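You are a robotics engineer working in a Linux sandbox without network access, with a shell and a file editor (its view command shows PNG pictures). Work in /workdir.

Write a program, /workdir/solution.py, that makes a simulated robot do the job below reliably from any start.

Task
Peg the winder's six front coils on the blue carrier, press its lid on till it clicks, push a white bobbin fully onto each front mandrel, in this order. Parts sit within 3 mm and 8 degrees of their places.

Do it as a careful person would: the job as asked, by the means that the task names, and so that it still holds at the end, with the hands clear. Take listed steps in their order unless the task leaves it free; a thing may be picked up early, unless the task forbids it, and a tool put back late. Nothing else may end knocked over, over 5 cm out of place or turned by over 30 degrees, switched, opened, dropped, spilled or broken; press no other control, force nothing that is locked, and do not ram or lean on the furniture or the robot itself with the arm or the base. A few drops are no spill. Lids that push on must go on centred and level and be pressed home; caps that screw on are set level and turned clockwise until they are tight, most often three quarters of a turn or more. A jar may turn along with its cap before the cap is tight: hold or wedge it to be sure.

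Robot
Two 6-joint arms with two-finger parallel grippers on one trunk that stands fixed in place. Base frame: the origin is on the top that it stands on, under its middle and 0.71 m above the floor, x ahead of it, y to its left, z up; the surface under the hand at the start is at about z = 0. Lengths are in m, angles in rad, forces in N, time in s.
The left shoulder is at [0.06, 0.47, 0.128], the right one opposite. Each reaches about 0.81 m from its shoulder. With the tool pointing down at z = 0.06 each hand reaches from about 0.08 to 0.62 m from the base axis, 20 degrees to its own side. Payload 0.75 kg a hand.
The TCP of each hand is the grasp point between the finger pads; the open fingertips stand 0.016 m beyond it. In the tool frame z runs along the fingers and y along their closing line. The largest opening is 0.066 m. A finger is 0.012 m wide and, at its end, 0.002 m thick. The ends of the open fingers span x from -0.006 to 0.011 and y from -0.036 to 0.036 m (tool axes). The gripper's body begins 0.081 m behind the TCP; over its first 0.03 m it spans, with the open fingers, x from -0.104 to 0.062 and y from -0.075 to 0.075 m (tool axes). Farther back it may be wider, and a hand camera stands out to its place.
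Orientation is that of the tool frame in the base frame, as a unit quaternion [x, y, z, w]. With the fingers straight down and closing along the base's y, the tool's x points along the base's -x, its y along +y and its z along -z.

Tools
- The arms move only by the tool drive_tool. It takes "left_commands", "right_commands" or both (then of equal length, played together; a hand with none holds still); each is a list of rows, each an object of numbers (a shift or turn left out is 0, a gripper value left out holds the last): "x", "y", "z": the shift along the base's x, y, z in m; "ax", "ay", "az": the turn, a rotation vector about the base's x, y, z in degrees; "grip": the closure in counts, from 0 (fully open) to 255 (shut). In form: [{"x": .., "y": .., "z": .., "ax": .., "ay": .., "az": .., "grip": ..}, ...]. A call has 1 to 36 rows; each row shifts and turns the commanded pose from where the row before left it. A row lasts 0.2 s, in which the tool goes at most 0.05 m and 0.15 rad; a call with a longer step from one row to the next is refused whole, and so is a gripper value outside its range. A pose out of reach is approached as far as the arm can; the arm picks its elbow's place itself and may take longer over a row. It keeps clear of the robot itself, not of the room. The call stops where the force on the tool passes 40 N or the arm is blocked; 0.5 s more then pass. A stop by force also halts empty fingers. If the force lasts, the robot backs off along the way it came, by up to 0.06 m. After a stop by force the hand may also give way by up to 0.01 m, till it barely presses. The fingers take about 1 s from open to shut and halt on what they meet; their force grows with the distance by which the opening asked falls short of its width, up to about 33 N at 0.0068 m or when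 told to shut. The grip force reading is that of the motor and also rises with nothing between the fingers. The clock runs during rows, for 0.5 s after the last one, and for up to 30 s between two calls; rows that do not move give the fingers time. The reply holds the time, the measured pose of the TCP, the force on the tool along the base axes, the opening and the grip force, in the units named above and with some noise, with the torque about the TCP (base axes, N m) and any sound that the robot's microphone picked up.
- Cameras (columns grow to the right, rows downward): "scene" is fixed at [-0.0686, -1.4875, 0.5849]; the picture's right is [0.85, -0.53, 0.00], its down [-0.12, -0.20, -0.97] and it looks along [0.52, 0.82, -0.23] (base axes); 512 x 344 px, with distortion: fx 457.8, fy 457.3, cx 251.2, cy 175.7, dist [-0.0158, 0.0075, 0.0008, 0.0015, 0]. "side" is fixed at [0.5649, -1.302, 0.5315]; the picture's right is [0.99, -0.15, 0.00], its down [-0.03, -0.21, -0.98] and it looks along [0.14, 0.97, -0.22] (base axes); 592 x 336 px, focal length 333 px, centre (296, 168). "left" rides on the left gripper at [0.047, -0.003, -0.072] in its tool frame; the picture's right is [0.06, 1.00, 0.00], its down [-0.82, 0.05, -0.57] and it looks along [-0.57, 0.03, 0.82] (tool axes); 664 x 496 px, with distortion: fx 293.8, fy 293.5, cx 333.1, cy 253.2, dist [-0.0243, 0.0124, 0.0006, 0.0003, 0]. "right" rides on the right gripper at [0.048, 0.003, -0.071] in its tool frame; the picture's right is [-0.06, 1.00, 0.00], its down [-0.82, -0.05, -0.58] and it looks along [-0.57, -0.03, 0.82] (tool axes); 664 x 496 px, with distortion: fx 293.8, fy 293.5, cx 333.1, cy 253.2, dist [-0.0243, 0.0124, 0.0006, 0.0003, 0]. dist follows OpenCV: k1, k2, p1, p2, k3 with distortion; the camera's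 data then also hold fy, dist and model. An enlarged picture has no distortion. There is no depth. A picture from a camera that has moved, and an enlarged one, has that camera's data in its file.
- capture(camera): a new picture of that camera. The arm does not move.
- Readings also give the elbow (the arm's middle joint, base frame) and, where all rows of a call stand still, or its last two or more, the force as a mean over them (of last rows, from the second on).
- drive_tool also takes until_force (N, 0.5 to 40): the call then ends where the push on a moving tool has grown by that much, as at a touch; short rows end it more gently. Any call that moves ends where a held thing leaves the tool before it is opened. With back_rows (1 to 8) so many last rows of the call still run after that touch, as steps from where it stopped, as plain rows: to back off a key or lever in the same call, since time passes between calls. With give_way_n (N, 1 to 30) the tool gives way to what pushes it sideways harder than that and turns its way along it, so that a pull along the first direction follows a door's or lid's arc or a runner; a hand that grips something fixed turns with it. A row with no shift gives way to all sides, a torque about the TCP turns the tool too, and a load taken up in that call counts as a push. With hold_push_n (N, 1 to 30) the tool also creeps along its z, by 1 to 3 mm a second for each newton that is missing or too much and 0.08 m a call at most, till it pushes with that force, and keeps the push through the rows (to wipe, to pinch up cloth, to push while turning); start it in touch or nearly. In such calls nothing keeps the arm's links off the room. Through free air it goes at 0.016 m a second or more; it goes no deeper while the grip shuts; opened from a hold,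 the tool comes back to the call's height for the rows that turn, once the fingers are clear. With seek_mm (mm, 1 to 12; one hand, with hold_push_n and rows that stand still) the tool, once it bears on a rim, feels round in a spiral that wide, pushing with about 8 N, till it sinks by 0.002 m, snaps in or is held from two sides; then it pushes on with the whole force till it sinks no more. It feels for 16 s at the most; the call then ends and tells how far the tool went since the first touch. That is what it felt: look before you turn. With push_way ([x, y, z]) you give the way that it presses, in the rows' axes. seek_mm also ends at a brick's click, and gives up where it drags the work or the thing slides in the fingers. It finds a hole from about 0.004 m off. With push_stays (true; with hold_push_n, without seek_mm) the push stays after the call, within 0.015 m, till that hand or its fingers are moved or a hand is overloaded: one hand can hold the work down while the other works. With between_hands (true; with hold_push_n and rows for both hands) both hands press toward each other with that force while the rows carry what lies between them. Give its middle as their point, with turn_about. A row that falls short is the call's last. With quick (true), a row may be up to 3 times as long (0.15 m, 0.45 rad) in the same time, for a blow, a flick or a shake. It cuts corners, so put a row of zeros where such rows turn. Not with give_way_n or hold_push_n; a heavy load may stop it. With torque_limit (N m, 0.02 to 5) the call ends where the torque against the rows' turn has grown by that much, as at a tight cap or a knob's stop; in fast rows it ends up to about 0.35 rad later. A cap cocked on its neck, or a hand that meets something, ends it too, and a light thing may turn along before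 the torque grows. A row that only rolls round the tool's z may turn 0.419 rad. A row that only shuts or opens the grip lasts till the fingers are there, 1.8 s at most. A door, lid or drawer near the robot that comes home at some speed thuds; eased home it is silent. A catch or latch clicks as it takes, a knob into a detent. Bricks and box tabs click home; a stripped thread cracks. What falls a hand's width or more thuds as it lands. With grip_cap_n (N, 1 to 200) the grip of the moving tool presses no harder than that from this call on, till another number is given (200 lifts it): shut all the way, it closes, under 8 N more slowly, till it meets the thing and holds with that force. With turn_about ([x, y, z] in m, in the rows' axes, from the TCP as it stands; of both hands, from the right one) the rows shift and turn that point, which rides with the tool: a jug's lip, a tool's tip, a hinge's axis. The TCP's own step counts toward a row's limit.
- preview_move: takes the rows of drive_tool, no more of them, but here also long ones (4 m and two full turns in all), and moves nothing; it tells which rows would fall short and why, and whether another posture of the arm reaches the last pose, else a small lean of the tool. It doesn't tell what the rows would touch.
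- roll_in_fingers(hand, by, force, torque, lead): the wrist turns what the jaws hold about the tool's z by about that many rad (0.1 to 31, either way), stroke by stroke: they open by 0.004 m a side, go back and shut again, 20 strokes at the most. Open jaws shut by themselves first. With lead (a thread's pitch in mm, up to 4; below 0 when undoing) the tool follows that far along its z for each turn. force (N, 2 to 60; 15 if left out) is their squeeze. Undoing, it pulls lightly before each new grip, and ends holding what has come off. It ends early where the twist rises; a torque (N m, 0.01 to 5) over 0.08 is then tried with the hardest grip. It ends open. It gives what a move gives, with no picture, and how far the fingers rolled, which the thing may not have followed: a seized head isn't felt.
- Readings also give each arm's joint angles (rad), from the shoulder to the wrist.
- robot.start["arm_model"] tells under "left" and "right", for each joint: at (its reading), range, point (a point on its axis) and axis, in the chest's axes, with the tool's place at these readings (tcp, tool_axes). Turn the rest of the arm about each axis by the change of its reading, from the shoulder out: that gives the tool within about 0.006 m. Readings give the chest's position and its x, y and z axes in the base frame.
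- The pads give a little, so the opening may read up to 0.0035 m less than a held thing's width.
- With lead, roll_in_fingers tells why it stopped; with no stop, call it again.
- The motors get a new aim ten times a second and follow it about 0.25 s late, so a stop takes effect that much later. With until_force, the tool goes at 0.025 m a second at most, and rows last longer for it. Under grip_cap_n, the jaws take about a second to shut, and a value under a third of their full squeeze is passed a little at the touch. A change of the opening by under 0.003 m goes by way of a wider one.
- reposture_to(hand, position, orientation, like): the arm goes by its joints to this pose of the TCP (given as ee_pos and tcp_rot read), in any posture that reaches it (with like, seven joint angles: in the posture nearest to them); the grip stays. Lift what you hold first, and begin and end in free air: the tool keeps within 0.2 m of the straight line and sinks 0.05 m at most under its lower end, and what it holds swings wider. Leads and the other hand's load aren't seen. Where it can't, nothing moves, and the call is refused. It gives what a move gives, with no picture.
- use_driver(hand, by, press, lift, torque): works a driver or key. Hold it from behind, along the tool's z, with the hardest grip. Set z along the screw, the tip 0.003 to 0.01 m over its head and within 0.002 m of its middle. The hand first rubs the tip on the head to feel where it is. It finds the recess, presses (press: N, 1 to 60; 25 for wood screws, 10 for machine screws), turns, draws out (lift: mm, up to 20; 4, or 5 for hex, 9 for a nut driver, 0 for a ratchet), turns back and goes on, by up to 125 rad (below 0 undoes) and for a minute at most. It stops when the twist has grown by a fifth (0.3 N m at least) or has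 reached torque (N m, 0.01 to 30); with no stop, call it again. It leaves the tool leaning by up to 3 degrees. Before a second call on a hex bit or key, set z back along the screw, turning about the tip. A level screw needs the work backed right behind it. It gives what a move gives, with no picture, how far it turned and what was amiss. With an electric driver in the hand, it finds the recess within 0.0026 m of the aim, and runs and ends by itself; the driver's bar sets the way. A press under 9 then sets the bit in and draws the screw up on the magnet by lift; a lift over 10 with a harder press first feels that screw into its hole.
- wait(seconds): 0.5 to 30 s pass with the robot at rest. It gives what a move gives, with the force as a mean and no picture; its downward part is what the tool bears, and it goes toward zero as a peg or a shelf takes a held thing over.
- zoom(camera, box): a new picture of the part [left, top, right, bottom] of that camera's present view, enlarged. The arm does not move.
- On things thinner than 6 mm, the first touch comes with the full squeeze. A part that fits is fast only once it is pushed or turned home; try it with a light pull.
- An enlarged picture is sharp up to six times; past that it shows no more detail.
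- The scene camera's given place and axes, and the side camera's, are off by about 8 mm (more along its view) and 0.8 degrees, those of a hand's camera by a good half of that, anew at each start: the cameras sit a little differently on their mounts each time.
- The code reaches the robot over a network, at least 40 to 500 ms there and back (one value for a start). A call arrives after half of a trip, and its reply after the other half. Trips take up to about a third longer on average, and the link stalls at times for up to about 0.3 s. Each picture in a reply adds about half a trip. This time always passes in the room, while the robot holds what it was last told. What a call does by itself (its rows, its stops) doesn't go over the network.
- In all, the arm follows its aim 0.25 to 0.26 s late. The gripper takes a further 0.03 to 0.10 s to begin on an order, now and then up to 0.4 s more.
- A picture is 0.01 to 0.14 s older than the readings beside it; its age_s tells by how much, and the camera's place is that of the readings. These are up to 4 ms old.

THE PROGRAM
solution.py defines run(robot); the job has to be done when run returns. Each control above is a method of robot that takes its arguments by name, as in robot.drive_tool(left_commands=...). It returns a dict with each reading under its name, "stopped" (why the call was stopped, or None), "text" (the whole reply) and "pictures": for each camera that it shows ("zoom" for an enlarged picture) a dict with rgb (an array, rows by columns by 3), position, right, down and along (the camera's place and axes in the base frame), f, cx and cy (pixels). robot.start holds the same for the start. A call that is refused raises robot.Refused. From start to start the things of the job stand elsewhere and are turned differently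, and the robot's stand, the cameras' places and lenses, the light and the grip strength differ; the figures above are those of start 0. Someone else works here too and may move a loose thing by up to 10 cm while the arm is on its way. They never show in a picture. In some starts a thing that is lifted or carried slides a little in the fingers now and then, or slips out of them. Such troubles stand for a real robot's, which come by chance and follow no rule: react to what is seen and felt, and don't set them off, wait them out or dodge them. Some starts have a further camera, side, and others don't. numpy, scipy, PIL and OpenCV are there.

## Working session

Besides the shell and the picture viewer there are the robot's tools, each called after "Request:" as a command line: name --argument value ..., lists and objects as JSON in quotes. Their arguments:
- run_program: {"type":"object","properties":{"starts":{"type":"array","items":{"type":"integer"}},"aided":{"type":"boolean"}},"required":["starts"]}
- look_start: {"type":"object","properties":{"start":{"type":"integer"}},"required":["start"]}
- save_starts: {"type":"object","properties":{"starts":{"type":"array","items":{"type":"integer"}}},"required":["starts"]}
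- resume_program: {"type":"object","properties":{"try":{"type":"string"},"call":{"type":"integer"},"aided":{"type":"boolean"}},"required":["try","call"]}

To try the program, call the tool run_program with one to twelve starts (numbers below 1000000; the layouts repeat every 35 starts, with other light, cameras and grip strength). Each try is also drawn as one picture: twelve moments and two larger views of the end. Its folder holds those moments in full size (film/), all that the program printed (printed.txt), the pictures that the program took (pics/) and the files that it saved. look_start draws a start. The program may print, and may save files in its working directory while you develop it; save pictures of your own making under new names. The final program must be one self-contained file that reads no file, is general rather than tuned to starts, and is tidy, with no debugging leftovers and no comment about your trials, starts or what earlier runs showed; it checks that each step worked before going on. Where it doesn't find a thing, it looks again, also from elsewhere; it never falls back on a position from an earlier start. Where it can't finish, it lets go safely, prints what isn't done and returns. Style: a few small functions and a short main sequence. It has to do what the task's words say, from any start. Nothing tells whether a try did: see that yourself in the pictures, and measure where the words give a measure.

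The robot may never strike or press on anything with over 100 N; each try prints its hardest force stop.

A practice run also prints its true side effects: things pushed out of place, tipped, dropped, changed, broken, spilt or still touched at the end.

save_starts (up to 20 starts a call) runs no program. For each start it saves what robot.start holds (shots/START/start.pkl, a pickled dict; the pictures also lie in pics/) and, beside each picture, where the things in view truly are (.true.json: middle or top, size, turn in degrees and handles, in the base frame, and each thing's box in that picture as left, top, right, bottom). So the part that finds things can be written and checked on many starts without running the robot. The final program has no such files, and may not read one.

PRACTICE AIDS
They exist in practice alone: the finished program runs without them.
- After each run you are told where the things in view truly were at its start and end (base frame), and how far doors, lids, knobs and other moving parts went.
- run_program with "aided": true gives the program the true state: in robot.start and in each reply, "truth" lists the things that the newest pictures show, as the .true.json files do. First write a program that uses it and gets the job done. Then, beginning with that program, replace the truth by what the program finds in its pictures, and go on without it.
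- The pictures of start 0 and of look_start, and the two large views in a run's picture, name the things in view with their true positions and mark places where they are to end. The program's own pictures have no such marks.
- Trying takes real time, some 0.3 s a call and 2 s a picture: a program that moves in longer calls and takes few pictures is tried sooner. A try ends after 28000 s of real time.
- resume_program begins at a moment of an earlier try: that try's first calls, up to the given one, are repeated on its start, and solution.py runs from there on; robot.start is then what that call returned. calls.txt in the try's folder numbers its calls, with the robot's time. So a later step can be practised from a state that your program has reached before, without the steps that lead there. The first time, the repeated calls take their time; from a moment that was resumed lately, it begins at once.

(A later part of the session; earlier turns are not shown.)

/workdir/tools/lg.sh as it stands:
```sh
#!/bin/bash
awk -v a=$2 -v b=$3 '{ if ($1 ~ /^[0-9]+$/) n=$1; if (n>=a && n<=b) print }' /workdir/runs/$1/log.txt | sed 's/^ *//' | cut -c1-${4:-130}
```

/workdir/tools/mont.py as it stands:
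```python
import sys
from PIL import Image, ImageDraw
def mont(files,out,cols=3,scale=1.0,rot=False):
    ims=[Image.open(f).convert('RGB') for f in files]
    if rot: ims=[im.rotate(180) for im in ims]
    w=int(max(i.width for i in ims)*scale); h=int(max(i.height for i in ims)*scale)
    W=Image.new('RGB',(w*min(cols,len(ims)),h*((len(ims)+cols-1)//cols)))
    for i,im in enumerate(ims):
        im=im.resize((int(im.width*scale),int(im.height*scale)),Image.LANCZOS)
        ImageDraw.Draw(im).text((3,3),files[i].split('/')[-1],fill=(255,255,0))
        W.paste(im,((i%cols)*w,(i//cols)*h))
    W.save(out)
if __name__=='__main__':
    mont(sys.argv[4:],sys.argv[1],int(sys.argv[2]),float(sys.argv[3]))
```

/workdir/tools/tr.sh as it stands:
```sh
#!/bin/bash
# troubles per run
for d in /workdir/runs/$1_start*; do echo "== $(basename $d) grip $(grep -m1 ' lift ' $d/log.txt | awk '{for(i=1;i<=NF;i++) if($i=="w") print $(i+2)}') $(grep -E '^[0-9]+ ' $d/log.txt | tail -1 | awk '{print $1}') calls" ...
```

```bash
cd /workdir && tools/tr.sh 044 130 6; cat > tools/seat.sh <<'E'
#!/bin/bash
for d in /workdir/runs/$1_start*; do echo -n "$(basename $d): "; awk '/> fit_bobbin/{n++} /part on/{if(n>0) v[n]=$0} END{for(i=1;i<=n;i++){split(v[i],a,/[][]/); split(a[2],b," "); printf "%s ", b[3]} print ""}' $d/log.txt; done
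E
chmod +x tools/seat.sh; tools/seat.sh 044; grep -h "limit" runs/044_*/log.txt | cut -c1-120; grep -A8 "> close_lid" runs/044_start97/log.txt | cut -c1-120
```

```text
== 044_start86 grip 32.5 628 calls
== 044_start87 grip 33.0 628 calls
== 044_start88 grip 29.3 586 calls
== 044_start89 grip 32.7 565 calls
== 044_start90 grip 32.9 600 calls
== 044_start91 grip 23.7 628 calls
== 044_start92 grip 30.6 580 calls
== 044_start93 grip 32.9 628 calls
at 21 in grab : the lid was not seen | 
== 044_start94 grip 32.6 598 calls
== 044_start95 grip 33.0 610 calls
== 044_start96 grip 25.7 594 calls
== 044_start97 grip 33.0 599 calls
258 lift r t 481.1 [ 106.  -199.7   65.5] F [-0.5  1.3  0. ] w 0.0 24.2 stopped in row 3 (right hand): the held thing left the too
at 258 in lift : the right hand did not get where it was sent | the held thing left the tool; the comma
044_start86: 1.1 -0.5 0.7 0.5 0.8 0.2 
044_start87: 0.1 0.8 -0. 0.4 -0. 0.1 
044_start88: -0.2 0.9 0.7 0.9 0.8 0.7 
044_start89: 0.3 0.4 0.6 0.3 0.2 0.1 
044_start90: 0.5 0.5 0.3 0.8 0.2 -0. 
044_start91: 0.3 0.1 0.2 0.4 0.2 0.1 
044_start92: 0.9 0.9 1.4 1.2 1.2 0.7 
044_start93: 0.2 -0.3 0.5 0.7 0.3 0.6 
044_start94: 0.4 1.2 0.6 0.6 -0. 0.5 
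044_start95: 0.4 0.6 0.4 0.5 0.4 0.4 
044_start96: 0.6 0.6 0.9 0.9 1.2 -0.3 
044_start97: 0.7 -0.5 0.2 0.8 0.9 0.8 
468 slide l t 658.0 [430.3  13.9 235.4] F [ 2.  -2.6  0.6] w 23.1 32.7 stopped in row 2 (left hand): the force on the to
> close_lid r call 240
      > find r carrier call 240
241 hover r t 454.8 [212.   22.8 162.5] F [-2.4 -6.6 -0.7] w 35.3 0.2  
            sightings [(209, 20)]
          look v055 carrier sh 0.75 [ 0.6 -2.2  1.9  0.3 -0.1 -0.8] at [209.4  18.8  28.1]
            tray 0.358
  > find_lid r call 243
    > find r lid call 243
244 hover r t 460.8 [  99.5 -199.   181.5] F [1.1 2.5 1.7] w 35.3 0.0  
--
> close_lid r call 261
      > find r carrier call 261
262 hover r t 488.9 [208.8  21.  161.7] F [-2.4 -5.7 -1.2] w 35.1 0.0  
            sightings [(212, 20)]
          look v059 carrier sh 0.74 [ 1.4 -1.8  2.2 -0.4 -0.7 -0.4] at [210.6  19.2  27.8]
            tray 0.358
  > find_lid r call 264
    > find r lid call 264
265 hover r t 495.0 [ 102.8 -198.7  182.3] F [0.5 2.9 1.6] w 35.1 0.1  
```

View /workdir/runs/044_start97/film.png

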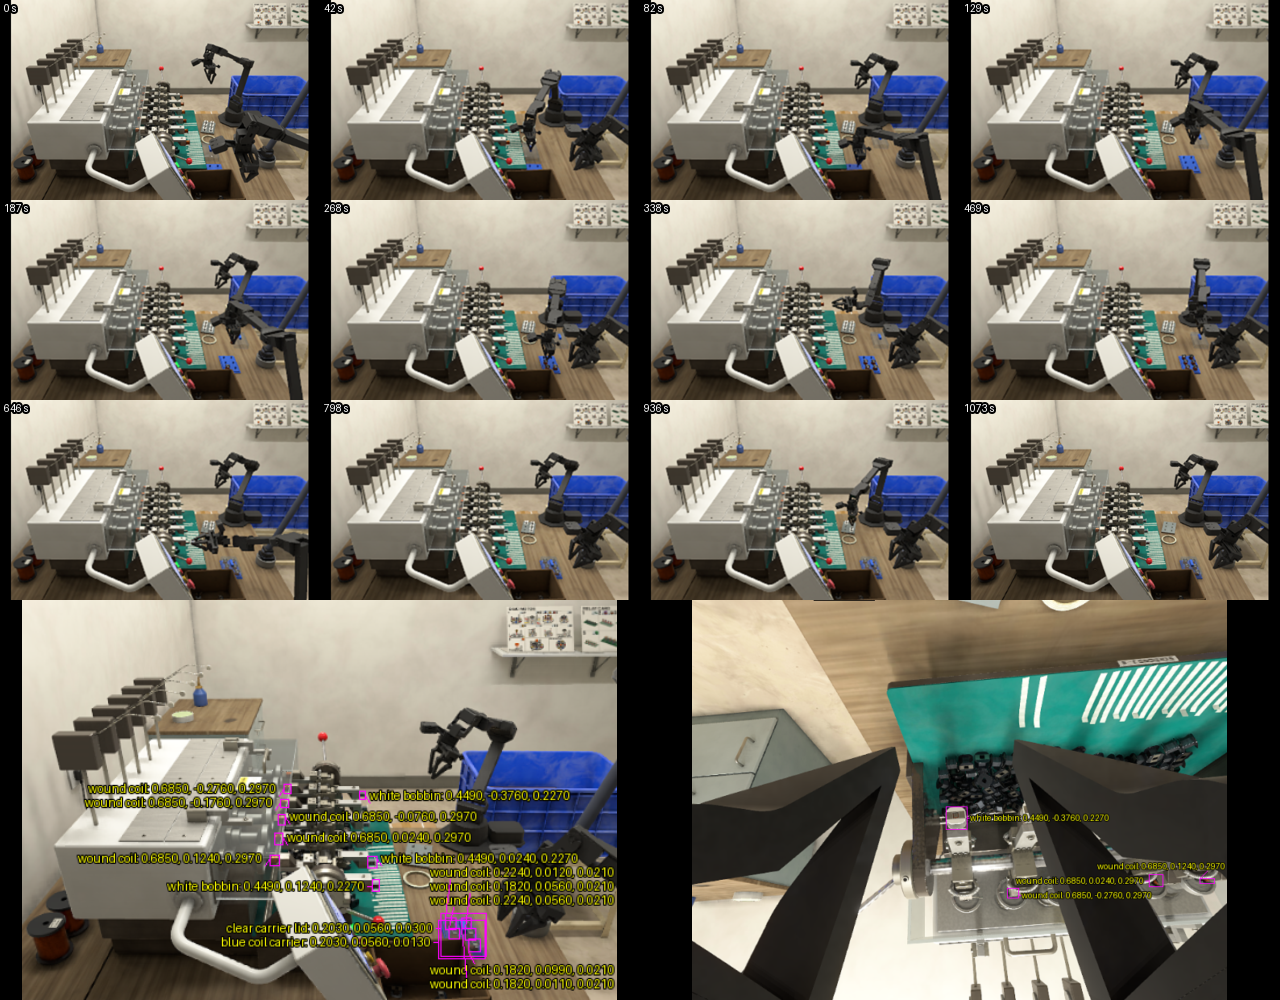

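```bash
cd /workdir && python tools/mont.py /tmp/m.png 2 0.8 runs/044_start97/v059.jpg runs/044_start97/v064.jpg; tools/lg.sh 044_start86 452 476 130 | cut -c1-110
```

```text
452 approach l t 639.3 [406.4  13.7 237.5] F [-1.5  3.  -0.5] w 23.5 33.0  
453 approach l t 641.1 [407.2  14.1 236.8] F [-1.6  2.4 -0.4] w 23.5 33.2  
454 approach l t 642.9 [406.3  14.  236.2] F [-1.9  3.8  0.6] w 23.5 32.5  
approach 5 calls, miss [-0.1  0.2 -0.3 -0.2 -0.  -0.1]
455 enter l t 644.2 [413.4  13.3 235.4] F [-2.2  5.   0.3] w 23.5 32.3  
entered [  0.8  -0.6 -13.7  -0.1  -0.    0. ]
456 slide l t 645.2 [414.   13.2 235.6] F [-4.   4.5  0.4] w 23.6 33.3  
457 slide l t 646.8 [415.8  13.2 235.3] F [-13.4   6.6   0.8] w 23.6 32.9  
458 slide l t 647.8 [416.3  13.2 235.3] F [-15.7   8.4   1.7] w 23.6 33.2  
459 slide l t 648.8 [417.2  13.  235.1] F [-17.5  10.6  -0.3] w 23.6 32.4  
460 slide l t 649.8 [418.8  13.3 235.1] F [-19.2  11.3   0.4] w 23.5 33.5  
461 slide l t 650.8 [419.8  13.2 235.1] F [-20.6  13.3   0.2] w 23.5 32.9  
462 slide l t 651.7 [421.1  13.2 235.1] F [-21.3  13.2  -0.2] w 23.5 32.9  
463 slide l t 652.8 [422.4  13.1 235.1] F [-21.9  13.5   2. ] w 23.5 33.2  
464 slide l t 653.8 [423.5  12.9 235. ] F [-25.7  18.5   1.2] w 23.5 33.5  
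465 slide l t 654.8 [424.9  13.2 235.2] F [-23.2  15.3   0.8] w 23.5 33.0  
466 slide l t 655.8 [427.   13.5 235.1] F [-24.6  16.4   1.1] w 23.0 32.5  
467 slide l t 656.8 [430.2  13.9 235.3] F [-28.7  21.2   0.5] w 23.1 32.6  
468 slide l t 658.0 [430.3  13.9 235.4] F [ 2.  -2.6  0.6] w 23.1 32.7 stopped in row 2 (left hand): the force
slide -> 0.0169
469 let_go l t 659.0 [430.3  14.  235.4] F [ 0.8 -0.7  0.2] w 34.9 0.1  
470 let_go l t 660.8 [396.1  11.4 235.7] F [ 1.8 -4.2 -0.4] w 34.9 0.1  
471 face l t 661.8 [355.2  13.1 235.9] F [ 1.9 -4.9 -0.6] w 45.1 0.0  
look v083 coil sh 0.93 [-0.7  0.8  3.5 -0.1  1.  -0.4] at [430.8  14.5 233.3]
part on [-0.7  0.8 -0.5 -0.1  1.  -0.4]
473 rest l t 667.3 [235.6 372.8 332.7] F [ 0.2 -1.5  1.3] w 45.1 0.1  
> fit_bobbin r call 473
> take_bobbin r call 473
> take r bobbin call 473
> find r bobbin call 473
474 hover r t 669.1 [ 270.9 -379.8  165.9] F [-0.4  0.3  0.9] w 35.1 0.1  
sightings [(223, -558), (267, -443), (267, -396), (270, -355), (310, -450)]
look v084 coil sh 0.86 [-5.9 -1.5 -4.  -0.9 -0.4 93. ] at [ 266.5 -401.9   29. ]
tray 0.354
> pick_up r bobbin call 476
lean 0
> grab r bobbin call 478
```

View /tmp/m.png

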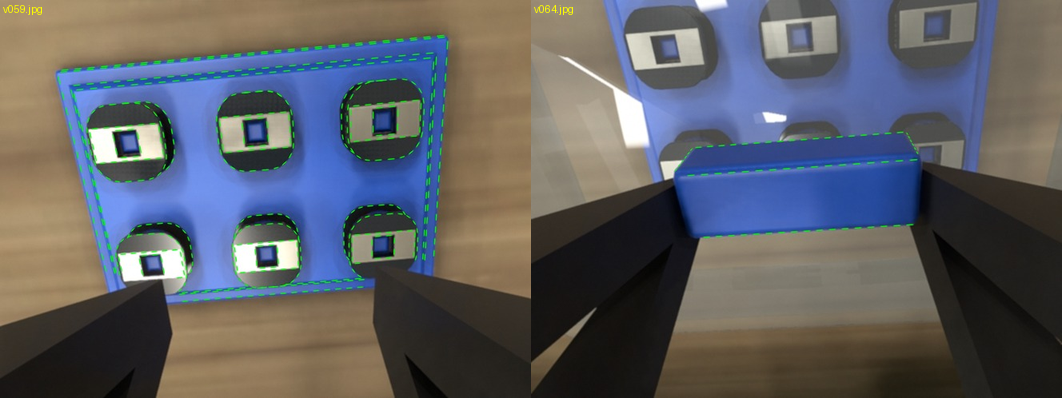

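Request:
run_program --starts '[98,99,113,114,115,116,134,135,136,137,138,139]'

```text
start 98: the program ran to its end; ended at 902 s after 648 calls; force stops 0; side effects: none; picture: runs/045_start98/film.png
truly, at the start (base frame, m): blue coil carrier middle [0.169, 0.049, 0.013], turned -82.0 degrees; wound coil middle [0.398, 0.074, 0.227], turned -90.0 degrees; wound coil middle [0.398, -0.026, 0.227], turned -90.0 degrees; wound coil middle [0.398, -0.126, 0.227], turned -90.0 degrees; wound coil middle [0.398, -0.226, 0.227], turned -90.0 degrees; wound coil middle [0.398, -0.326, 0.227], turned -90.0 degrees; wound coil middle [0.398, -0.426, 0.227], turned -90.0 degrees; clear carrier lid middle [0.197, -0.118, 0.024], turned -82.0 degrees; wound coil middle [0.635, 0.074, 0.297], turned -90.0 degrees; wound coil middle [0.635, -0.026, 0.297], turned -90.0 degrees; wound coil middle [0.635, -0.126, 0.297], turned -90.0 degrees; wound coil middle [0.635, -0.226, 0.297], turned -90.0 degrees; wound coil middle [0.635, -0.326, 0.297], turned -90.0 degrees; wound coil middle [0.635, -0.426, 0.297], turned -90.0 degrees; white bobbin middle [0.22, -0.38, 0.019], turned -69.0 degrees; white bobbin middle [0.236, -0.421, 0.019], turned -69.0 degrees
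truly, at the end (base frame, m): blue coil carrier middle [0.203, 0.057, 0.013], turned -88.0 degrees; wound coil middle [0.223, 0.101, 0.021], turned -88.0 degrees; wound coil middle [0.181, 0.1, 0.021], turned -88.0 degrees; wound coil middle [0.224, 0.057, 0.021], turned -88.0 degrees; wound coil middle [0.182, 0.056, 0.021], turned -89.0 degrees; wound coil middle [0.225, 0.013, 0.021], turned -88.0 degrees; wound coil middle [0.184, 0.012, 0.021], turned -88.0 degrees; clear carrier lid middle [0.203, 0.057, 0.03], turned -88.0 degrees; wound coil middle [0.635, 0.074, 0.297], turned -90.0 degrees; wound coil middle [0.635, -0.026, 0.297], turned -90.0 degrees; wound coil middle [0.635, -0.126, 0.297], turned -90.0 degrees; wound coil middle [0.635, -0.226, 0.297], turned -90.0 degrees; wound coil middle [0.635, -0.326, 0.297], turned -90.0 degrees; wound coil middle [0.635, -0.426, 0.297], turned -90.0 degrees; white bobbin middle [0.399, -0.326, 0.227], turned -90.0 degrees; white bobbin middle [0.399, -0.026, 0.227], turned -90.0 degrees

start 99: the program ran to its end; ended at 1045 s after 633 calls; force stops 0; side effects: none; picture: runs/045_start99/film.png
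truly, at the start (base frame, m): blue coil carrier middle [0.288, 0.087, 0.013], turned -96.0 degrees; wound coil middle [0.448, 0.124, 0.227], turned -90.0 degrees; wound coil middle [0.448, 0.024, 0.227], turned -90.0 degrees; wound coil middle [0.448, -0.076, 0.227], turned -90.0 degrees; wound coil middle [0.448, -0.176, 0.227], turned -90.0 degrees; wound coil middle [0.448, -0.276, 0.227], turned -90.0 degrees; wound coil middle [0.448, -0.376, 0.227], turned -90.0 degrees; clear carrier lid middle [0.224, -0.08, 0.024], turned -91.0 degrees; wound coil middle [0.685, 0.124, 0.297], turned -90.0 degrees; wound coil middle [0.685, 0.024, 0.297], turned -90.0 degrees; wound coil middle [0.685, -0.076, 0.297], turned -90.0 degrees; wound coil middle [0.685, -0.176, 0.297], turned -90.0 degrees; wound coil middle [0.685, -0.276, 0.297], turned -90.0 degrees; wound coil middle [0.685, -0.376, 0.297], turned -90.0 degrees; white bobbin middle [0.285, -0.367, 0.019], turned -115.0 degrees; white bobbin middle [0.266, -0.407, 0.019], turned -115.0 degrees
truly, at the end (base frame, m): blue coil carrier middle [0.205, 0.049, 0.013], turned -93.0 degrees; wound coil middle [0.228, 0.092, 0.021], turned -93.0 degrees; wound coil middle [0.186, 0.094, 0.021], turned -93.0 degrees; wound coil middle [0.226, 0.048, 0.021], turned -92.0 degrees; wound coil middle [0.184, 0.05, 0.021], turned -93.0 degrees; wound coil middle [0.224, 0.004, 0.021], turned -93.0 degrees; wound coil middle [0.182, 0.006, 0.021], turned -92.0 degrees; clear carrier lid middle [0.205, 0.049, 0.03], turned -93.0 degrees; wound coil middle [0.685, 0.124, 0.297], turned -90.0 degrees; wound coil middle [0.685, 0.024, 0.297], turned -90.0 degrees; wound coil middle [0.685, -0.076, 0.297], turned -90.0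 degrees; wound coil middle [0.685, -0.176, 0.297], turned -90.0 degrees; wound coil middle [0.685, -0.276, 0.297], turned -90.0 degrees; wound coil middle [0.685, -0.376, 0.297], turned -90.0 degrees; white bobbin middle [0.449, 0.124, 0.227], turned -90.0 degrees; white bobbin middle [0.449, 0.024, 0.227], turned -90.0 degrees

start 113: the program ran to its end; ended at 846 s after 568 calls; force stops 0; side effects: none; picture: runs/045_start113/film.png
truly, at the start (base frame, m): blue coil carrier middle [0.221, 0.084, 0.013], turned -91.0 degrees; wound coil middle [0.448, 0.124, 0.227], turned -90.0 degrees; wound coil middle [0.448, 0.024, 0.227], turned -90.0 degrees; wound coil middle [0.448, -0.076, 0.227], turned -90.0 degrees; wound coil middle [0.448, -0.176, 0.227], turned -90.0 degrees; wound coil middle [0.448, -0.276, 0.227], turned -90.0 degrees; wound coil middle [0.448, -0.376, 0.227], turned -90.0 degrees; clear carrier lid middle [0.268, -0.08, 0.024], turned -94.0 degrees; wound coil middle [0.685, 0.024, 0.297], turned -90.0 degrees; wound coil middle [0.685, -0.076, 0.297], turned -90.0 degrees; wound coil middle [0.685, -0.176, 0.297], turned -90.0 degrees; wound coil middle [0.685, -0.276, 0.297], turned -90.0 degrees; wound coil middle [0.685, -0.376, 0.297], turned -90.0 degrees; white bobbin middle [0.284, -0.326, 0.019], turned -106.0 degrees; white bobbin middle [0.272, -0.368, 0.019], turned -106.0 degrees; white bobbin middle [0.26, -0.411, 0.019], turned -106.0 degrees
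truly, at the end (base frame, m): blue coil carrier middle [0.208, 0.052, 0.013], turned -91.0 degrees; wound coil middle [0.23, 0.096, 0.021], turned -91.0 degrees; wound coil middle [0.188, 0.096, 0.021], turned -92.0 degrees; wound coil middle [0.229, 0.052, 0.021], turned -91.0 degrees; wound coil middle [0.187, 0.052, 0.021], turned -92.0 degrees; wound coil middle [0.229, 0.008, 0.021], turned -92.0 degrees; wound coil middle [0.187, 0.009, 0.021], turned -91.0 degrees; clear carrier lid middle [0.208, 0.052, 0.03], turned -91.0 degrees; wound coil middle [0.685, 0.024, 0.297], turned -90.0 degrees; wound coil middle [0.685, -0.076, 0.297], turned -90.0 degrees; wound coil middle [0.685, -0.176, 0.297], turned -90.0 degrees; wound coil middle [0.685, -0.276, 0.297], turned -90.0 degrees; wound coil middle [0.685, -0.376, 0.297], turned -90.0 degrees; white bobbin middle [0.449, 0.124, 0.227], turned -90.0 degrees; white bobbin middle [0.449, 0.024, 0.227], turned -90.0 degrees; white bobbin middle [0.449, -0.376, 0.227], turned -90.0 degrees

start 114: the program ran to its end; ended at 900 s after 591 calls; force stops 0; side effects: none; picture: runs/045_start114/film.png
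truly, at the start (base frame, m): blue coil carrier middle [0.283, 0.087, 0.013], turned -97.0 degrees; wound coil middle [0.448, 0.124, 0.227], turned -90.0 degrees; wound coil middle [0.448, 0.024, 0.227], turned -90.0 degrees; wound coil middle [0.448, -0.076, 0.227], turned -90.0 degrees; wound coil middle [0.448, -0.176, 0.227], turned -90.0 degrees; wound coil middle [0.448, -0.276, 0.227], turned -90.0 degrees; wound coil middle [0.448, -0.376, 0.227], turned -90.0 degrees; clear carrier lid middle [0.268, -0.074, 0.024], turned -90.0 degrees; wound coil middle [0.685, 0.124, 0.297], turned -90.0 degrees; wound coil middle [0.685, 0.024, 0.297], turned -90.0 degrees; wound coil middle [0.685, -0.076, 0.297], turned -90.0 degrees; wound coil middle [0.685, -0.176, 0.297], turned -90.0 degrees; wound coil middle [0.685, -0.276, 0.297], turned -90.0 degrees; wound coil middle [0.685, -0.376, 0.297], turned -90.0 degrees; white bobbin middle [0.259, -0.356, 0.019], turned -96.0 degrees; white bobbin middle [0.255, -0.4, 0.019], turned -96.0 degrees
truly, at the end (base frame, m): blue coil carrier middle [0.215, 0.053, 0.013], turned -92.0 degrees; wound coil middle [0.238, 0.096, 0.021], turned -92.0 degrees; wound coil middle [0.196, 0.098, 0.021], turned -92.0 degrees; wound coil middle [0.236, 0.053, 0.021], turned -93.0 degrees; wound coil middle [0.195, 0.054, 0.021], turned -92.0 degrees; wound coil middle [0.235, 0.008, 0.021], turned -92.0 degrees; wound coil middle [0.193, 0.01, 0.021], turned -93.0 degrees; clear carrier lid middle [0.215, 0.053, 0.03], turned -92.0 degrees; wound coil middle [0.685, 0.124, 0.297], turned -90.0 degrees; wound coil middle [0.685, 0.024, 0.297], turned -90.0 degrees; wound coil middle [0.685, -0.076, 0.297], turned -90.0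 degrees; wound coil middle [0.685, -0.176, 0.297], turned -90.0 degrees; wound coil middle [0.685, -0.276, 0.297], turned -90.0 degrees; wound coil middle [0.685, -0.376, 0.297], turned -90.0 degrees; white bobbin middle [0.449, 0.124, 0.227], turned -90.0 degrees; white bobbin middle [0.449, 0.024, 0.227], turned -90.0 degrees

start 115: the program ran to its end; ended at 943 s after 566 calls; force stops 0; side effects: none; picture: runs/045_start115/film.png
truly, at the start (base frame, m): blue coil carrier middle [0.292, 0.095, 0.013], turned -105.0 degrees; wound coil middle [0.448, 0.124, 0.227], turned -90.0 degrees; wound coil middle [0.448, 0.024, 0.227], turned -90.0 degrees; wound coil middle [0.448, -0.076, 0.227], turned -90.0 degrees; wound coil middle [0.448, -0.176, 0.227], turned -90.0 degrees; wound coil middle [0.448, -0.276, 0.227], turned -90.0 degrees; wound coil middle [0.448, -0.376, 0.227], turned -90.0 degrees; clear carrier lid middle [0.281, -0.077, 0.024], turned -82.0 degrees; wound coil middle [0.685, 0.124, 0.297], turned -90.0 degrees; wound coil middle [0.685, 0.024, 0.297], turned -90.0 degrees; wound coil middle [0.685, -0.076, 0.297], turned -90.0 degrees; wound coil middle [0.685, -0.176, 0.297], turned -90.0 degrees; wound coil middle [0.685, -0.276, 0.297], turned -90.0 degrees; wound coil middle [0.685, -0.376, 0.297], turned -90.0 degrees; white bobbin middle [0.304, -0.333, 0.019], turned -119.0 degrees; white bobbin middle [0.283, -0.372, 0.019], turned -119.0 degrees
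truly, at the end (base frame, m): blue coil carrier middle [0.21, 0.06, 0.013], turned -92.0 degrees; wound coil middle [0.232, 0.103, 0.021], turned -92.0 degrees; wound coil middle [0.19, 0.104, 0.021], turned -91.0 degrees; wound coil middle [0.231, 0.059, 0.021], turned -92.0 degrees; wound coil middle [0.189, 0.06, 0.021], turned -92.0 degrees; wound coil middle [0.229, 0.015, 0.021], turned -92.0 degrees; wound coil middle [0.188, 0.016, 0.021], turned -91.0 degrees; clear carrier lid middle [0.21, 0.06, 0.03], turned -92.0 degrees; wound coil middle [0.685, 0.124, 0.297], turned -90.0 degrees; wound coil middle [0.685, 0.024, 0.297], turned -90.0 degrees; wound coil middle [0.685, -0.076, 0.297], turned -90.0 degrees; wound coil middle [0.685, -0.176, 0.297], turned -90.0 degrees; wound coil middle [0.685, -0.276, 0.297], turned -90.0 degrees; wound coil middle [0.685, -0.376, 0.297], turned -90.0 degrees; white bobbin middle [0.449, 0.124, 0.227], turned -90.0 degrees; white bobbin middle [0.449, 0.024, 0.227], turned -90.0 degrees

start 116: the program ran to its end; ended at 1000 s after 598 calls; force stops 0; side effects: none; picture: runs/045_start116/film.png
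truly, at the start (base frame, m): blue coil carrier middle [0.263, 0.094, 0.013], turned -79.0 degrees; wound coil middle [0.398, 0.124, 0.227], turned -90.0 degrees; wound coil middle [0.398, 0.024, 0.227], turned -90.0 degrees; wound coil middle [0.398, -0.076, 0.227], turned -90.0 degrees; wound coil middle [0.398, -0.176, 0.227], turned -90.0 degrees; wound coil middle [0.398, -0.276, 0.227], turned -90.0 degrees; wound coil middle [0.398, -0.376, 0.227], turned -90.0 degrees; clear carrier lid middle [0.222, -0.073, 0.024], turned -92.0 degrees; wound coil middle [0.635, 0.124, 0.297], turned -90.0 degrees; wound coil middle [0.635, 0.024, 0.297], turned -90.0 degrees; wound coil middle [0.635, -0.076, 0.297], turned -90.0 degrees; wound coil middle [0.635, -0.176, 0.297], turned -90.0 degrees; wound coil middle [0.635, -0.276, 0.297], turned -90.0 degrees; wound coil middle [0.635, -0.376, 0.297], turned -90.0 degrees; white bobbin middle [0.263, -0.334, 0.019], turned -87.0 degrees; white bobbin middle [0.265, -0.378, 0.019], turned -87.0 degrees
truly, at the end (base frame, m): blue coil carrier middle [0.199, 0.057, 0.013], turned -90.0 degrees; wound coil middle [0.219, 0.101, 0.021], turned -90.0 degrees; wound coil middle [0.178, 0.101, 0.021], turned -91.0 degrees; wound coil middle [0.22, 0.057, 0.021], turned -89.0 degrees; wound coil middle [0.178, 0.057, 0.021], turned -89.0 degrees; wound coil middle [0.22, 0.013, 0.021], turned -89.0 degrees; wound coil middle [0.178, 0.012, 0.021], turned -88.0 degrees; clear carrier lid middle [0.199, 0.057, 0.03], turned -89.0 degrees; wound coil middle [0.635, 0.124, 0.297], turned -90.0 degrees; wound coil middle [0.635, 0.024, 0.297], turned -90.0 degrees; wound coil middle [0.635, -0.076, 0.297], turned -90.0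 degrees; wound coil middle [0.635, -0.176, 0.297], turned -90.0 degrees; wound coil middle [0.635, -0.276, 0.297], turned -90.0 degrees; wound coil middle [0.635, -0.376, 0.297], turned -90.0 degrees; white bobbin middle [0.399, -0.376, 0.227], turned -90.0 degrees; white bobbin middle [0.399, 0.124, 0.227], turned -90.0 degrees

start 134: the program ran to its end; ended at 1068 s after 702 calls; force stops 0; side effects: none; picture: runs/045_start134/film.png
truly, at the start (base frame, m): blue coil carrier middle [0.288, 0.087, 0.013], turned -96.0 degrees; wound coil middle [0.448, 0.124, 0.227], turned -90.0 degrees; wound coil middle [0.448, 0.024, 0.227], turned -90.0 degrees; wound coil middle [0.448, -0.076, 0.227], turned -90.0 degrees; wound coil middle [0.448, -0.176, 0.227], turned -90.0 degrees; wound coil middle [0.448, -0.276, 0.227], turned -90.0 degrees; wound coil middle [0.448, -0.376, 0.227], turned -90.0 degrees; clear carrier lid middle [0.224, -0.08, 0.024], turned -91.0 degrees; wound coil middle [0.685, 0.124, 0.297], turned -90.0 degrees; wound coil middle [0.685, 0.024, 0.297], turned -90.0 degrees; wound coil middle [0.685, -0.076, 0.297], turned -90.0 degrees; wound coil middle [0.685, -0.176, 0.297], turned -90.0 degrees; wound coil middle [0.685, -0.276, 0.297], turned -90.0 degrees; wound coil middle [0.685, -0.376, 0.297], turned -90.0 degrees; white bobbin middle [0.285, -0.367, 0.019], turned -115.0 degrees; white bobbin middle [0.266, -0.407, 0.019], turned -115.0 degrees
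truly, at the end (base frame, m): blue coil carrier middle [0.205, 0.05, 0.013], turned -93.0 degrees; wound coil middle [0.228, 0.092, 0.021], turned -93.0 degrees; wound coil middle [0.187, 0.095, 0.021], turned -94.0 degrees; wound coil middle [0.226, 0.049, 0.021], turned -92.0 degrees; wound coil middle [0.184, 0.051, 0.021], turned -92.0 degrees; wound coil middle [0.224, 0.005, 0.021], turned -91.0 degrees; wound coil middle [0.182, 0.007, 0.021], turned -91.0 degrees; clear carrier lid middle [0.205, 0.05, 0.03], turned -93.0 degrees; wound coil middle [0.685, 0.124, 0.297], turned -90.0 degrees; wound coil middle [0.685, 0.024, 0.297], turned -90.0 degrees; wound coil middle [0.685, -0.076, 0.297], turned -90.0 degrees; wound coil middle [0.685, -0.176, 0.297], turned -90.0 degrees; wound coil middle [0.685, -0.276, 0.297], turned -90.0 degrees; wound coil middle [0.685, -0.376, 0.297], turned -90.0 degrees; white bobbin middle [0.449, 0.124, 0.227], turned -90.0 degrees; white bobbin middle [0.449, 0.024, 0.227], turned -90.0 degrees

start 135: the program ran to its end; ended at 937 s after 613 calls; force stops 0; side effects: none; picture: runs/045_start135/film.png
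truly, at the start (base frame, m): blue coil carrier middle [0.256, 0.09, 0.013], turned -86.0 degrees; wound coil middle [0.448, 0.124, 0.227], turned -90.0 degrees; wound coil middle [0.448, 0.024, 0.227], turned -90.0 degrees; wound coil middle [0.448, -0.076, 0.227], turned -90.0 degrees; wound coil middle [0.448, -0.176, 0.227], turned -90.0 degrees; wound coil middle [0.448, -0.276, 0.227], turned -90.0 degrees; wound coil middle [0.448, -0.376, 0.227], turned -90.0 degrees; clear carrier lid middle [0.249, -0.077, 0.024], turned -85.0 degrees; wound coil middle [0.685, 0.124, 0.297], turned -90.0 degrees; wound coil middle [0.685, 0.024, 0.297], turned -90.0 degrees; wound coil middle [0.685, -0.076, 0.297], turned -90.0 degrees; wound coil middle [0.685, -0.176, 0.297], turned -90.0 degrees; wound coil middle [0.685, -0.276, 0.297], turned -90.0 degrees; wound coil middle [0.685, -0.376, 0.297], turned -90.0 degrees; white bobbin middle [0.278, -0.343, 0.019], turned -84.0 degrees; white bobbin middle [0.283, -0.387, 0.019], turned -84.0 degrees
truly, at the end (base frame, m): blue coil carrier middle [0.203, 0.058, 0.013], turned -89.0 degrees; wound coil middle [0.223, 0.102, 0.021], turned -89.0 degrees; wound coil middle [0.182, 0.102, 0.021], turned -90.0 degrees; wound coil middle [0.224, 0.059, 0.021], turned -89.0 degrees; wound coil middle [0.182, 0.058, 0.021], turned -89.0 degrees; wound coil middle [0.225, 0.015, 0.021], turned -90.0 degrees; wound coil middle [0.183, 0.014, 0.021], turned -89.0 degrees; clear carrier lid middle [0.203, 0.058, 0.03], turned -89.0 degrees; wound coil middle [0.685, 0.124, 0.297], turned -90.0 degrees; wound coil middle [0.685, 0.024, 0.297], turned -90.0 degrees; wound coil middle [0.685, -0.076, 0.297], turned -90.0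 degrees; wound coil middle [0.685, -0.176, 0.297], turned -90.0 degrees; wound coil middle [0.685, -0.276, 0.297], turned -90.0 degrees; wound coil middle [0.685, -0.376, 0.297], turned -90.0 degrees; white bobbin middle [0.449, -0.376, 0.227], turned -90.0 degrees; white bobbin middle [0.449, 0.124, 0.227], turned -90.0 degrees

start 136: the program ran to its end; ended at 1082 s after 715 calls; force stops 0; side effects: none; picture: runs/045_start136/film.png
truly, at the start (base frame, m): blue coil carrier middle [0.246, 0.018, 0.013], turned -93.0 degrees; wound coil middle [0.398, 0.074, 0.227], turned -90.0 degrees; wound coil middle [0.398, -0.026, 0.227], turned -90.0 degrees; wound coil middle [0.398, -0.126, 0.227], turned -90.0 degrees; wound coil middle [0.398, -0.226, 0.227], turned -90.0 degrees; wound coil middle [0.398, -0.326, 0.227], turned -90.0 degrees; wound coil middle [0.398, -0.426, 0.227], turned -90.0 degrees; clear carrier lid middle [0.213, -0.123, 0.024], turned 175.0 degrees; wound coil middle [0.635, -0.026, 0.297], turned -90.0 degrees; wound coil middle [0.635, -0.126, 0.297], turned -90.0 degrees; wound coil middle [0.635, -0.226, 0.297], turned -90.0 degrees; wound coil middle [0.635, -0.326, 0.297], turned -90.0 degrees; wound coil middle [0.635, -0.426, 0.297], turned -90.0 degrees; white bobbin middle [0.221, -0.371, 0.019], turned -72.0 degrees; white bobbin middle [0.235, -0.413, 0.019], turned -72.0 degrees; white bobbin middle [0.248, -0.455, 0.019], turned -72.0 degrees
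truly, at the end (base frame, m): blue coil carrier middle [0.199, 0.042, 0.013], turned -88.0 degrees; wound coil middle [0.218, 0.087, 0.021], turned -88.0 degrees; wound coil middle [0.176, 0.086, 0.021], turned -87.0 degrees; wound coil middle [0.22, 0.043, 0.021], turned -88.0 degrees; wound coil middle [0.178, 0.041, 0.021], turned -87.0 degrees; wound coil middle [0.222, 0.0, 0.021], turned -88.0 degrees; wound coil middle [0.18, -0.002, 0.021], turned -88.0 degrees; clear carrier lid middle [0.199, 0.042, 0.03], turned 92.0 degrees; wound coil middle [0.635, -0.026, 0.297], turned -90.0 degrees; wound coil middle [0.635, -0.126, 0.297], turned -90.0 degrees; wound coil middle [0.635, -0.226, 0.297], turned -90.0 degrees; wound coil middle [0.635, -0.326, 0.297], turned -90.0 degrees; wound coil middle [0.635, -0.426, 0.297], turned -90.0 degrees; white bobbin middle [0.399, -0.326, 0.227], turned -90.0 degrees; white bobbin middle [0.399, -0.026, 0.227], turned -90.0 degrees; white bobbin middle [0.399, 0.074, 0.227], turned -90.0 degrees

start 137: the program ran to its end; ended at 971 s after 609 calls; force stops 0; side effects: none; picture: runs/045_start137/film.png
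truly, at the start (base frame, m): blue coil carrier middle [0.306, 0.092, 0.013], turned -104.0 degrees; wound coil middle [0.448, 0.124, 0.227], turned -90.0 degrees; wound coil middle [0.448, 0.024, 0.227], turned -90.0 degrees; wound coil middle [0.448, -0.076, 0.227], turned -90.0 degrees; wound coil middle [0.448, -0.176, 0.227], turned -90.0 degrees; wound coil middle [0.448, -0.276, 0.227], turned -90.0 degrees; wound coil middle [0.448, -0.376, 0.227], turned -90.0 degrees; clear carrier lid middle [0.215, -0.079, 0.024], turned -80.0 degrees; wound coil middle [0.685, 0.124, 0.297], turned -90.0 degrees; wound coil middle [0.685, 0.024, 0.297], turned -90.0 degrees; wound coil middle [0.685, -0.076, 0.297], turned -90.0 degrees; wound coil middle [0.685, -0.176, 0.297], turned -90.0 degrees; wound coil middle [0.685, -0.276, 0.297], turned -90.0 degrees; wound coil middle [0.685, -0.376, 0.297], turned -90.0 degrees; white bobbin middle [0.265, -0.332, 0.019], turned -93.0 degrees; white bobbin middle [0.262, -0.375, 0.019], turned -93.0 degrees
truly, at the end (base frame, m): blue coil carrier middle [0.193, 0.054, 0.013], turned -87.0 degrees; wound coil middle [0.212, 0.099, 0.021], turned -88.0 degrees; wound coil middle [0.169, 0.097, 0.021], turned -86.0 degrees; wound coil middle [0.214, 0.055, 0.021], turned -87.0 degrees; wound coil middle [0.172, 0.053, 0.021], turned -86.0 degrees; wound coil middle [0.216, 0.011, 0.021], turned -86.0 degrees; wound coil middle [0.174, 0.009, 0.021], turned -87.0 degrees; clear carrier lid middle [0.193, 0.054, 0.03], turned -87.0 degrees; wound coil middle [0.685, 0.124, 0.297], turned -90.0 degrees; wound coil middle [0.685, 0.024, 0.297], turned -90.0 degrees; wound coil middle [0.685, -0.076, 0.297], turned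 -90.0 degrees; wound coil middle [0.685, -0.176, 0.297], turned -90.0 degrees; wound coil middle [0.685, -0.276, 0.297], turned -90.0 degrees; wound coil middle [0.685, -0.376, 0.297], turned -90.0 degrees; white bobbin middle [0.449, -0.376, 0.227], turned -90.0 degrees; white bobbin middle [0.449, 0.124, 0.227], turned -90.0 degrees

start 138: the program ran to its end; ended at 871 s after 580 calls; force stops 0; side effects: none; picture: runs/045_start138/film.png
truly, at the start (base frame, m): blue coil carrier middle [0.236, 0.093, 0.013], turned -110.0 degrees; wound coil middle [0.448, 0.124, 0.227], turned -90.0 degrees; wound coil middle [0.448, 0.024, 0.227], turned -90.0 degrees; wound coil middle [0.448, -0.076, 0.227], turned -90.0 degrees; wound coil middle [0.448, -0.176, 0.227], turned -90.0 degrees; wound coil middle [0.448, -0.276, 0.227], turned -90.0 degrees; wound coil middle [0.448, -0.376, 0.227], turned -90.0 degrees; clear carrier lid middle [0.258, -0.082, 0.024], turned -93.0 degrees; wound coil middle [0.685, 0.124, 0.297], turned -90.0 degrees; wound coil middle [0.685, 0.024, 0.297], turned -90.0 degrees; wound coil middle [0.685, -0.076, 0.297], turned -90.0 degrees; wound coil middle [0.685, -0.176, 0.297], turned -90.0 degrees; wound coil middle [0.685, -0.276, 0.297], turned -90.0 degrees; wound coil middle [0.685, -0.376, 0.297], turned -90.0 degrees; white bobbin middle [0.283, -0.321, 0.019], turned -87.0 degrees; white bobbin middle [0.286, -0.365, 0.019], turned -87.0 degrees
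truly, at the end (base frame, m): blue coil carrier middle [0.202, 0.053, 0.013], turned -90.0 degrees; wound coil middle [0.222, 0.097, 0.021], turned -90.0 degrees; wound coil middle [0.181, 0.097, 0.021], turned -89.0 degrees; wound coil middle [0.223, 0.053, 0.021], turned -90.0 degrees; wound coil middle [0.181, 0.053, 0.021], turned -89.0 degrees; wound coil middle [0.223, 0.009, 0.021], turned -89.0 degrees; wound coil middle [0.181, 0.009, 0.021], turned -90.0 degrees; clear carrier lid middle [0.202, 0.053, 0.03], turned -90.0 degrees; wound coil middle [0.685, 0.124, 0.297], turned -90.0 degrees; wound coil middle [0.685, 0.024, 0.297], turned -90.0 degrees; wound coil middle [0.685, -0.076, 0.297], turned -90.0 degrees; wound coil middle [0.685, -0.176, 0.297], turned -90.0 degrees; wound coil middle [0.685, -0.276, 0.297], turned -90.0 degrees; wound coil middle [0.685, -0.376, 0.297], turned -90.0 degrees; white bobbin middle [0.449, -0.376, 0.227], turned -90.0 degrees; white bobbin middle [0.449, 0.024, 0.227], turned -90.0 degrees

start 139: the program ran to its end; ended at 862 s after 618 calls; force stops 0; side effects: none; picture: runs/045_start139/film.png
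truly, at the start (base frame, m): blue coil carrier middle [0.255, 0.098, 0.013], turned -89.0 degrees; wound coil middle [0.398, 0.124, 0.227], turned -90.0 degrees; wound coil middle [0.398, 0.024, 0.227], turned -90.0 degrees; wound coil middle [0.398, -0.076, 0.227], turned -90.0 degrees; wound coil middle [0.398, -0.176, 0.227], turned -90.0 degrees; wound coil middle [0.398, -0.276, 0.227], turned -90.0 degrees; wound coil middle [0.398, -0.376, 0.227], turned -90.0 degrees; clear carrier lid middle [0.243, -0.086, 0.024], turned -155.0 degrees; wound coil middle [0.635, 0.124, 0.297], turned -90.0 degrees; wound coil middle [0.635, 0.024, 0.297], turned -90.0 degrees; wound coil middle [0.635, -0.076, 0.297], turned -90.0 degrees; wound coil middle [0.635, -0.176, 0.297], turned -90.0 degrees; wound coil middle [0.635, -0.276, 0.297], turned -90.0 degrees; wound coil middle [0.635, -0.376, 0.297], turned -90.0 degrees; white bobbin middle [0.242, -0.343, 0.019], turned -67.0 degrees; white bobbin middle [0.259, -0.383, 0.019], turned -67.0 degrees
truly, at the end (base frame, m): blue coil carrier middle [0.2, 0.062, 0.013], turned -90.0 degrees; wound coil middle [0.221, 0.106, 0.021], turned -90.0 degrees; wound coil middle [0.18, 0.106, 0.021], turned -90.0 degrees; wound coil middle [0.221, 0.062, 0.021], turned -90.0 degrees; wound coil middle [0.179, 0.062, 0.021], turned -90.0 degrees; wound coil middle [0.221, 0.018, 0.021], turned -91.0 degrees; wound coil middle [0.179, 0.018, 0.021], turned -89.0 degrees; clear carrier lid middle [0.2, 0.062, 0.03], turned -90.0 degrees; wound coil middle [0.635, 0.124, 0.297], turned -90.0 degrees; wound coil middle [0.635, 0.024, 0.297], turned -90.0 degrees; wound coil middle [0.635, -0.076, 0.297], turned -90.0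 degrees; wound coil middle [0.635, -0.176, 0.297], turned -90.0 degrees; wound coil middle [0.635, -0.276, 0.297], turned -90.0 degrees; wound coil middle [0.635, -0.376, 0.297], turned -90.0 degrees; white bobbin middle [0.399, -0.276, 0.227], turned -90.0 degrees; white bobbin middle [0.399, 0.024, 0.227], turned -90.0 degrees
```

```bash
cd /workdir && tools/tr.sh 045 130 6; tools/seat.sh 045; cat runs/045_*/printed.txt | head; cat solution.py; ls runs | tail -3
```

```text
== 045_start113 grip 23.3 568 calls
== 045_start114 grip 33.0 591 calls
at 44 in grab : the carrier was not seen | 
== 045_start115 grip 33.1 566 calls
== 045_start116 grip 32.9 598 calls
at 269 in grab : the lid was not seen | 
== 045_start134 grip 30.2 702 calls
at 315 in grab : the lid was not seen | 
== 045_start135 grip 29.8 613 calls
== 045_start136 grip 32.7 715 calls
at 22 in grab : the lid was not seen | 
at 431 in grab : the fingers did not get round the bobbin | 
== 045_start137 grip 21.6 609 calls
== 045_start138 grip 23.9 580 calls
== 045_start139 grip 28.2 618 calls
== 045_start98 grip 25.8 648 calls
== 045_start99 grip 28.7 633 calls
045_start113: 0.1 0.5 0.9 0.6 0.9 0.5 
045_start114: 0.3 0.4 1. 0.8 0.5 0.6 
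045_start115: -0.4 0.1 0.6 0.5 0.5 -0.3 
045_start116: -0.1 0.2 0.5 0.9 1.1 1.7 
045_start134: -0.1 1. 0.3 0.2 0.2 0.1 
045_start135: -0. 0.2 0.9 -0.1 0.4 0.3 
045_start136: 0.4  -0.4 0.2 0.4 0.3 -0.2 
045_start137: 0.1 0.4 0.9 0.7 1.6 0.7 
045_start138: 0.5 0.6 1.1 0.8 0.7 0.9 
045_start139: 0.6 1. 0.5 -0.7 0. 0.1 
045_start98: 0.9 0.6 0.4 0.4 0.4 0.5 
045_start99: 0. 0.8 0.3 0.6 0.9 0.5 
import sys; sys.path.insert(0,'/workdir/tools')
from dbg import *
run=dev(J.run)
045_start139
045_start98
045_start99
```

```bash
cd /workdir && tools/lg.sh 045_start136 410 456 150 | sed 's/  */ /g'
```

```text
410 stand_bobbin r t 639.0 [ 202.2 -413.3 135.7] F [ 1.6 -0.4 0.5] w 23.2 32.9 
> put_down r call 410
411 put_down r t 642.7 [146.7 -76.6 46.9] F [1. 1.3 1.8] w 23.2 32.8 
412 put_down r t 644.0 [146.7 -76.6 41.1] F [0.9 0.5 0.8] w 23.2 33.3 
413 put_down r t 647.2 [146.5 -77.2 23.4] F [-0.1 0.7 3.2] w 23.2 33.0 stopped in row 12 (right hand): the force on the tool changed by as much as 
414 let_go r t 648.4 [146.6 -80. 23.8] F [-0.2 -1.4 0.2] w 35.1 0.1 
415 let_go r t 650.3 [145.3 -76.6 56.5] F [ 0.5 0.2 -1.3] w 35.1 0.1 
416 rest r t 654.6 [ 234.6 -366.1 322.4] F [0.2 1.9 2.4] w 35.1 0.1 
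> take_bobbin l call 416
> take l bobbin call 416
> find l bobbin call 416
417 hover l t 658.4 [146.4 -31.2 161.5] F [-0.3 7.1 -2.4] w 44.7 0.1 
sightings [(146, -92), (376, -218), (415, 103), (447, -132), (449, -68), (449, 106)]
look v094 coil sh 0.80 [-4.3 -0.4 2.3 0.3 -0.5 94.1] at [145.6 -96.3 22.7]
tray 0.310
> pick_up l bobbin call 419
lean 0
> grab l bobbin call 421
422 grab l t 661.5 [148.5 -95.2 86.4] F [-1.2 9. -1.4] w 34.6 0.1 
423 grab l t 662.5 [148.7 -97.6 69.7] F [ 2. -10.3 0.2] w 34.6 0.0 
look v095 coil sh 0.91 [-0.8 -1. 0.7 0.2 0.2 0.3] at [147.5 -97.1 21.9]
425 approach l t 665.0 [149.1 -97.2 45. ] F [ 1.6 -9.2 0.2] w 34.6 0.0 
426 approach l t 666.9 [148.6 -96.6 40.2] F [-0.2 -6.5 0.6] w 34.6 0.1 
427 approach l t 668.8 [150.3 -97.7 46.3] F [-0.2 -4.8 0.4] w 34.6 0.0 
428 approach l t 670.8 [150.3 -97.5 41.3] F [ 0.9 -7. 1.1] w 34.6 0.1 
429 approach l t 672.7 [150.5 -98.2 45.8] F [ 1. -7.5 0.5] w 34.6 0.1 
430 approach l t 674.6 [149.6 -98.3 45.2] F [ 2.3 -6.4 0.4] w 34.6 0.0 
approach 6 calls, miss [ 0.2 -1. -2.3 0.3 -0.1 0.3]
431 grab l t 677.4 [149.9 -96.5 18.4] F [-0.2 -0.7 6.1] w 34.8 0.1 
!! TROUBLE at 431 in grab : the fingers did not get round the bobbin | 
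432 l t 678.6 [150.1 -95.2 18.5] F [-0.3 0.4 9. ] w 42.7 0.0 
433 l t 680.6 [151.5 -99.8 61.4] F [-0.1 -2.9 -0.7] w 43.6 0.0 
> fit_bobbin l call 433
434 rest l t 685.4 [235.5 367.6 333.3] F [ 0.6 -1.1 0.7] w 43.6 0.1 
> stand_bobbin r call 434
> take_bobbin r call 434
> take r bobbin call 434
> find r bobbin call 434
435 hover r t 688.5 [145.1 -75.2 165.6] F [-1.1 -3.8 -1.1] w 35.1 0.0 
sightings [(148, -84), (176, -336), (202, -212), (214, -251), (223, -324), (226, -364), (225, 122), (355, 127), (374, -163), (404, 16), (401, 140), (4
look v096 coil sh 0.69 [-3.2 -1.1 4.6 0.2 0. 92.7] at [146.9 -87.2 20.4]
tray 0.306
> pick_up r bobbin call 437
lean 0
> grab r bobbin call 439
440 grab r t 691.5 [148.9 -90.7 88.7] F [0. 0. 0.4] w 35.1 0.0 
441 grab r t 692.5 [149.1 -87.9 66.3] F [0.4 0.6 0.9] w 35.1 0.1 
look v097 coil sh 0.87 [ 3.4 1.8 -0.3 -0.3 0.2 -2.4] at [143.9 -85.4 20.7]
443 approach r t 695.2 [145. -86. 40.2] F [-0.1 0.5 1.9] w 35.1 0.1 
444 approach r t 697.2 [145.6 -85.4 42.7] F [0.5 1. 2.3] w 35.1 0.2 
approach 2 calls, miss [-0.2 0.7 -0.9 -0.3 -0. -0.3]
445 grab r t 699.3 [145.4 -85.8 22.4] F [1.3 0.3 1.5] w 35.1 0.1 
446 grab r t 700.5 [145.5 -85.9 21.9] F [-0.1 -0.4 6.3] w 22.7 32.9 
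447 lift r t 701.8 [145.3 -84.6 41. ] F [ 0.3 0. -1.4] w 22.7 33.2 
448 lift r t 703.1 [145.3 -82.5 100. ] F [-0.4 -0.2 -1.8] w 22.7 32.9 
look v098 coil sh 0.90 [1.1 0.2 1.2 0.5 1.4 0.1] at [142.9 -82.2 98.5]
load [ 1.2 0. -13.6 0.8 1.5 0.4]
450 stand_bobbin r t 705.2 [201.1 -81.1 133.8] F [-1.5 -3.6 -1. ] w 22.7 32.7 
> put_down r call 450
451 put_down r t 706.9 [142.6 -76. 49.6] F [-0.6 0.5 1. ] w 22.7 32.8 
452 put_down r t 708.2 [142.7 -75.9 43.4] F [0.5 1.3 1. ] w 22.7 33.9 
453 put_down r t 711.7 [142.5 -75.5 22.9] F [-0.1 0.2 2.4] w 22.7 32.8 stopped in row 14 (right hand): the force on the tool changed by as much as 
454 let_go r t 713.3 [142.9 -76.2 22.7] F [ 0.4 -1.1 -0.7] w 34.6 0.0 
455 let_go r t 715.0 [140.9 -75.2 56.3] F [ 0.2 0.2 -2.1] w 34.6 0.0 
456 rest r t 719.3 [ 236.2 -365.2 322.1] F [0.6 0.9 1.2] w 34.6 0.0 
> take_bobbin l call 456
> take l bobbin call 456
> find l bobbin call 456
```

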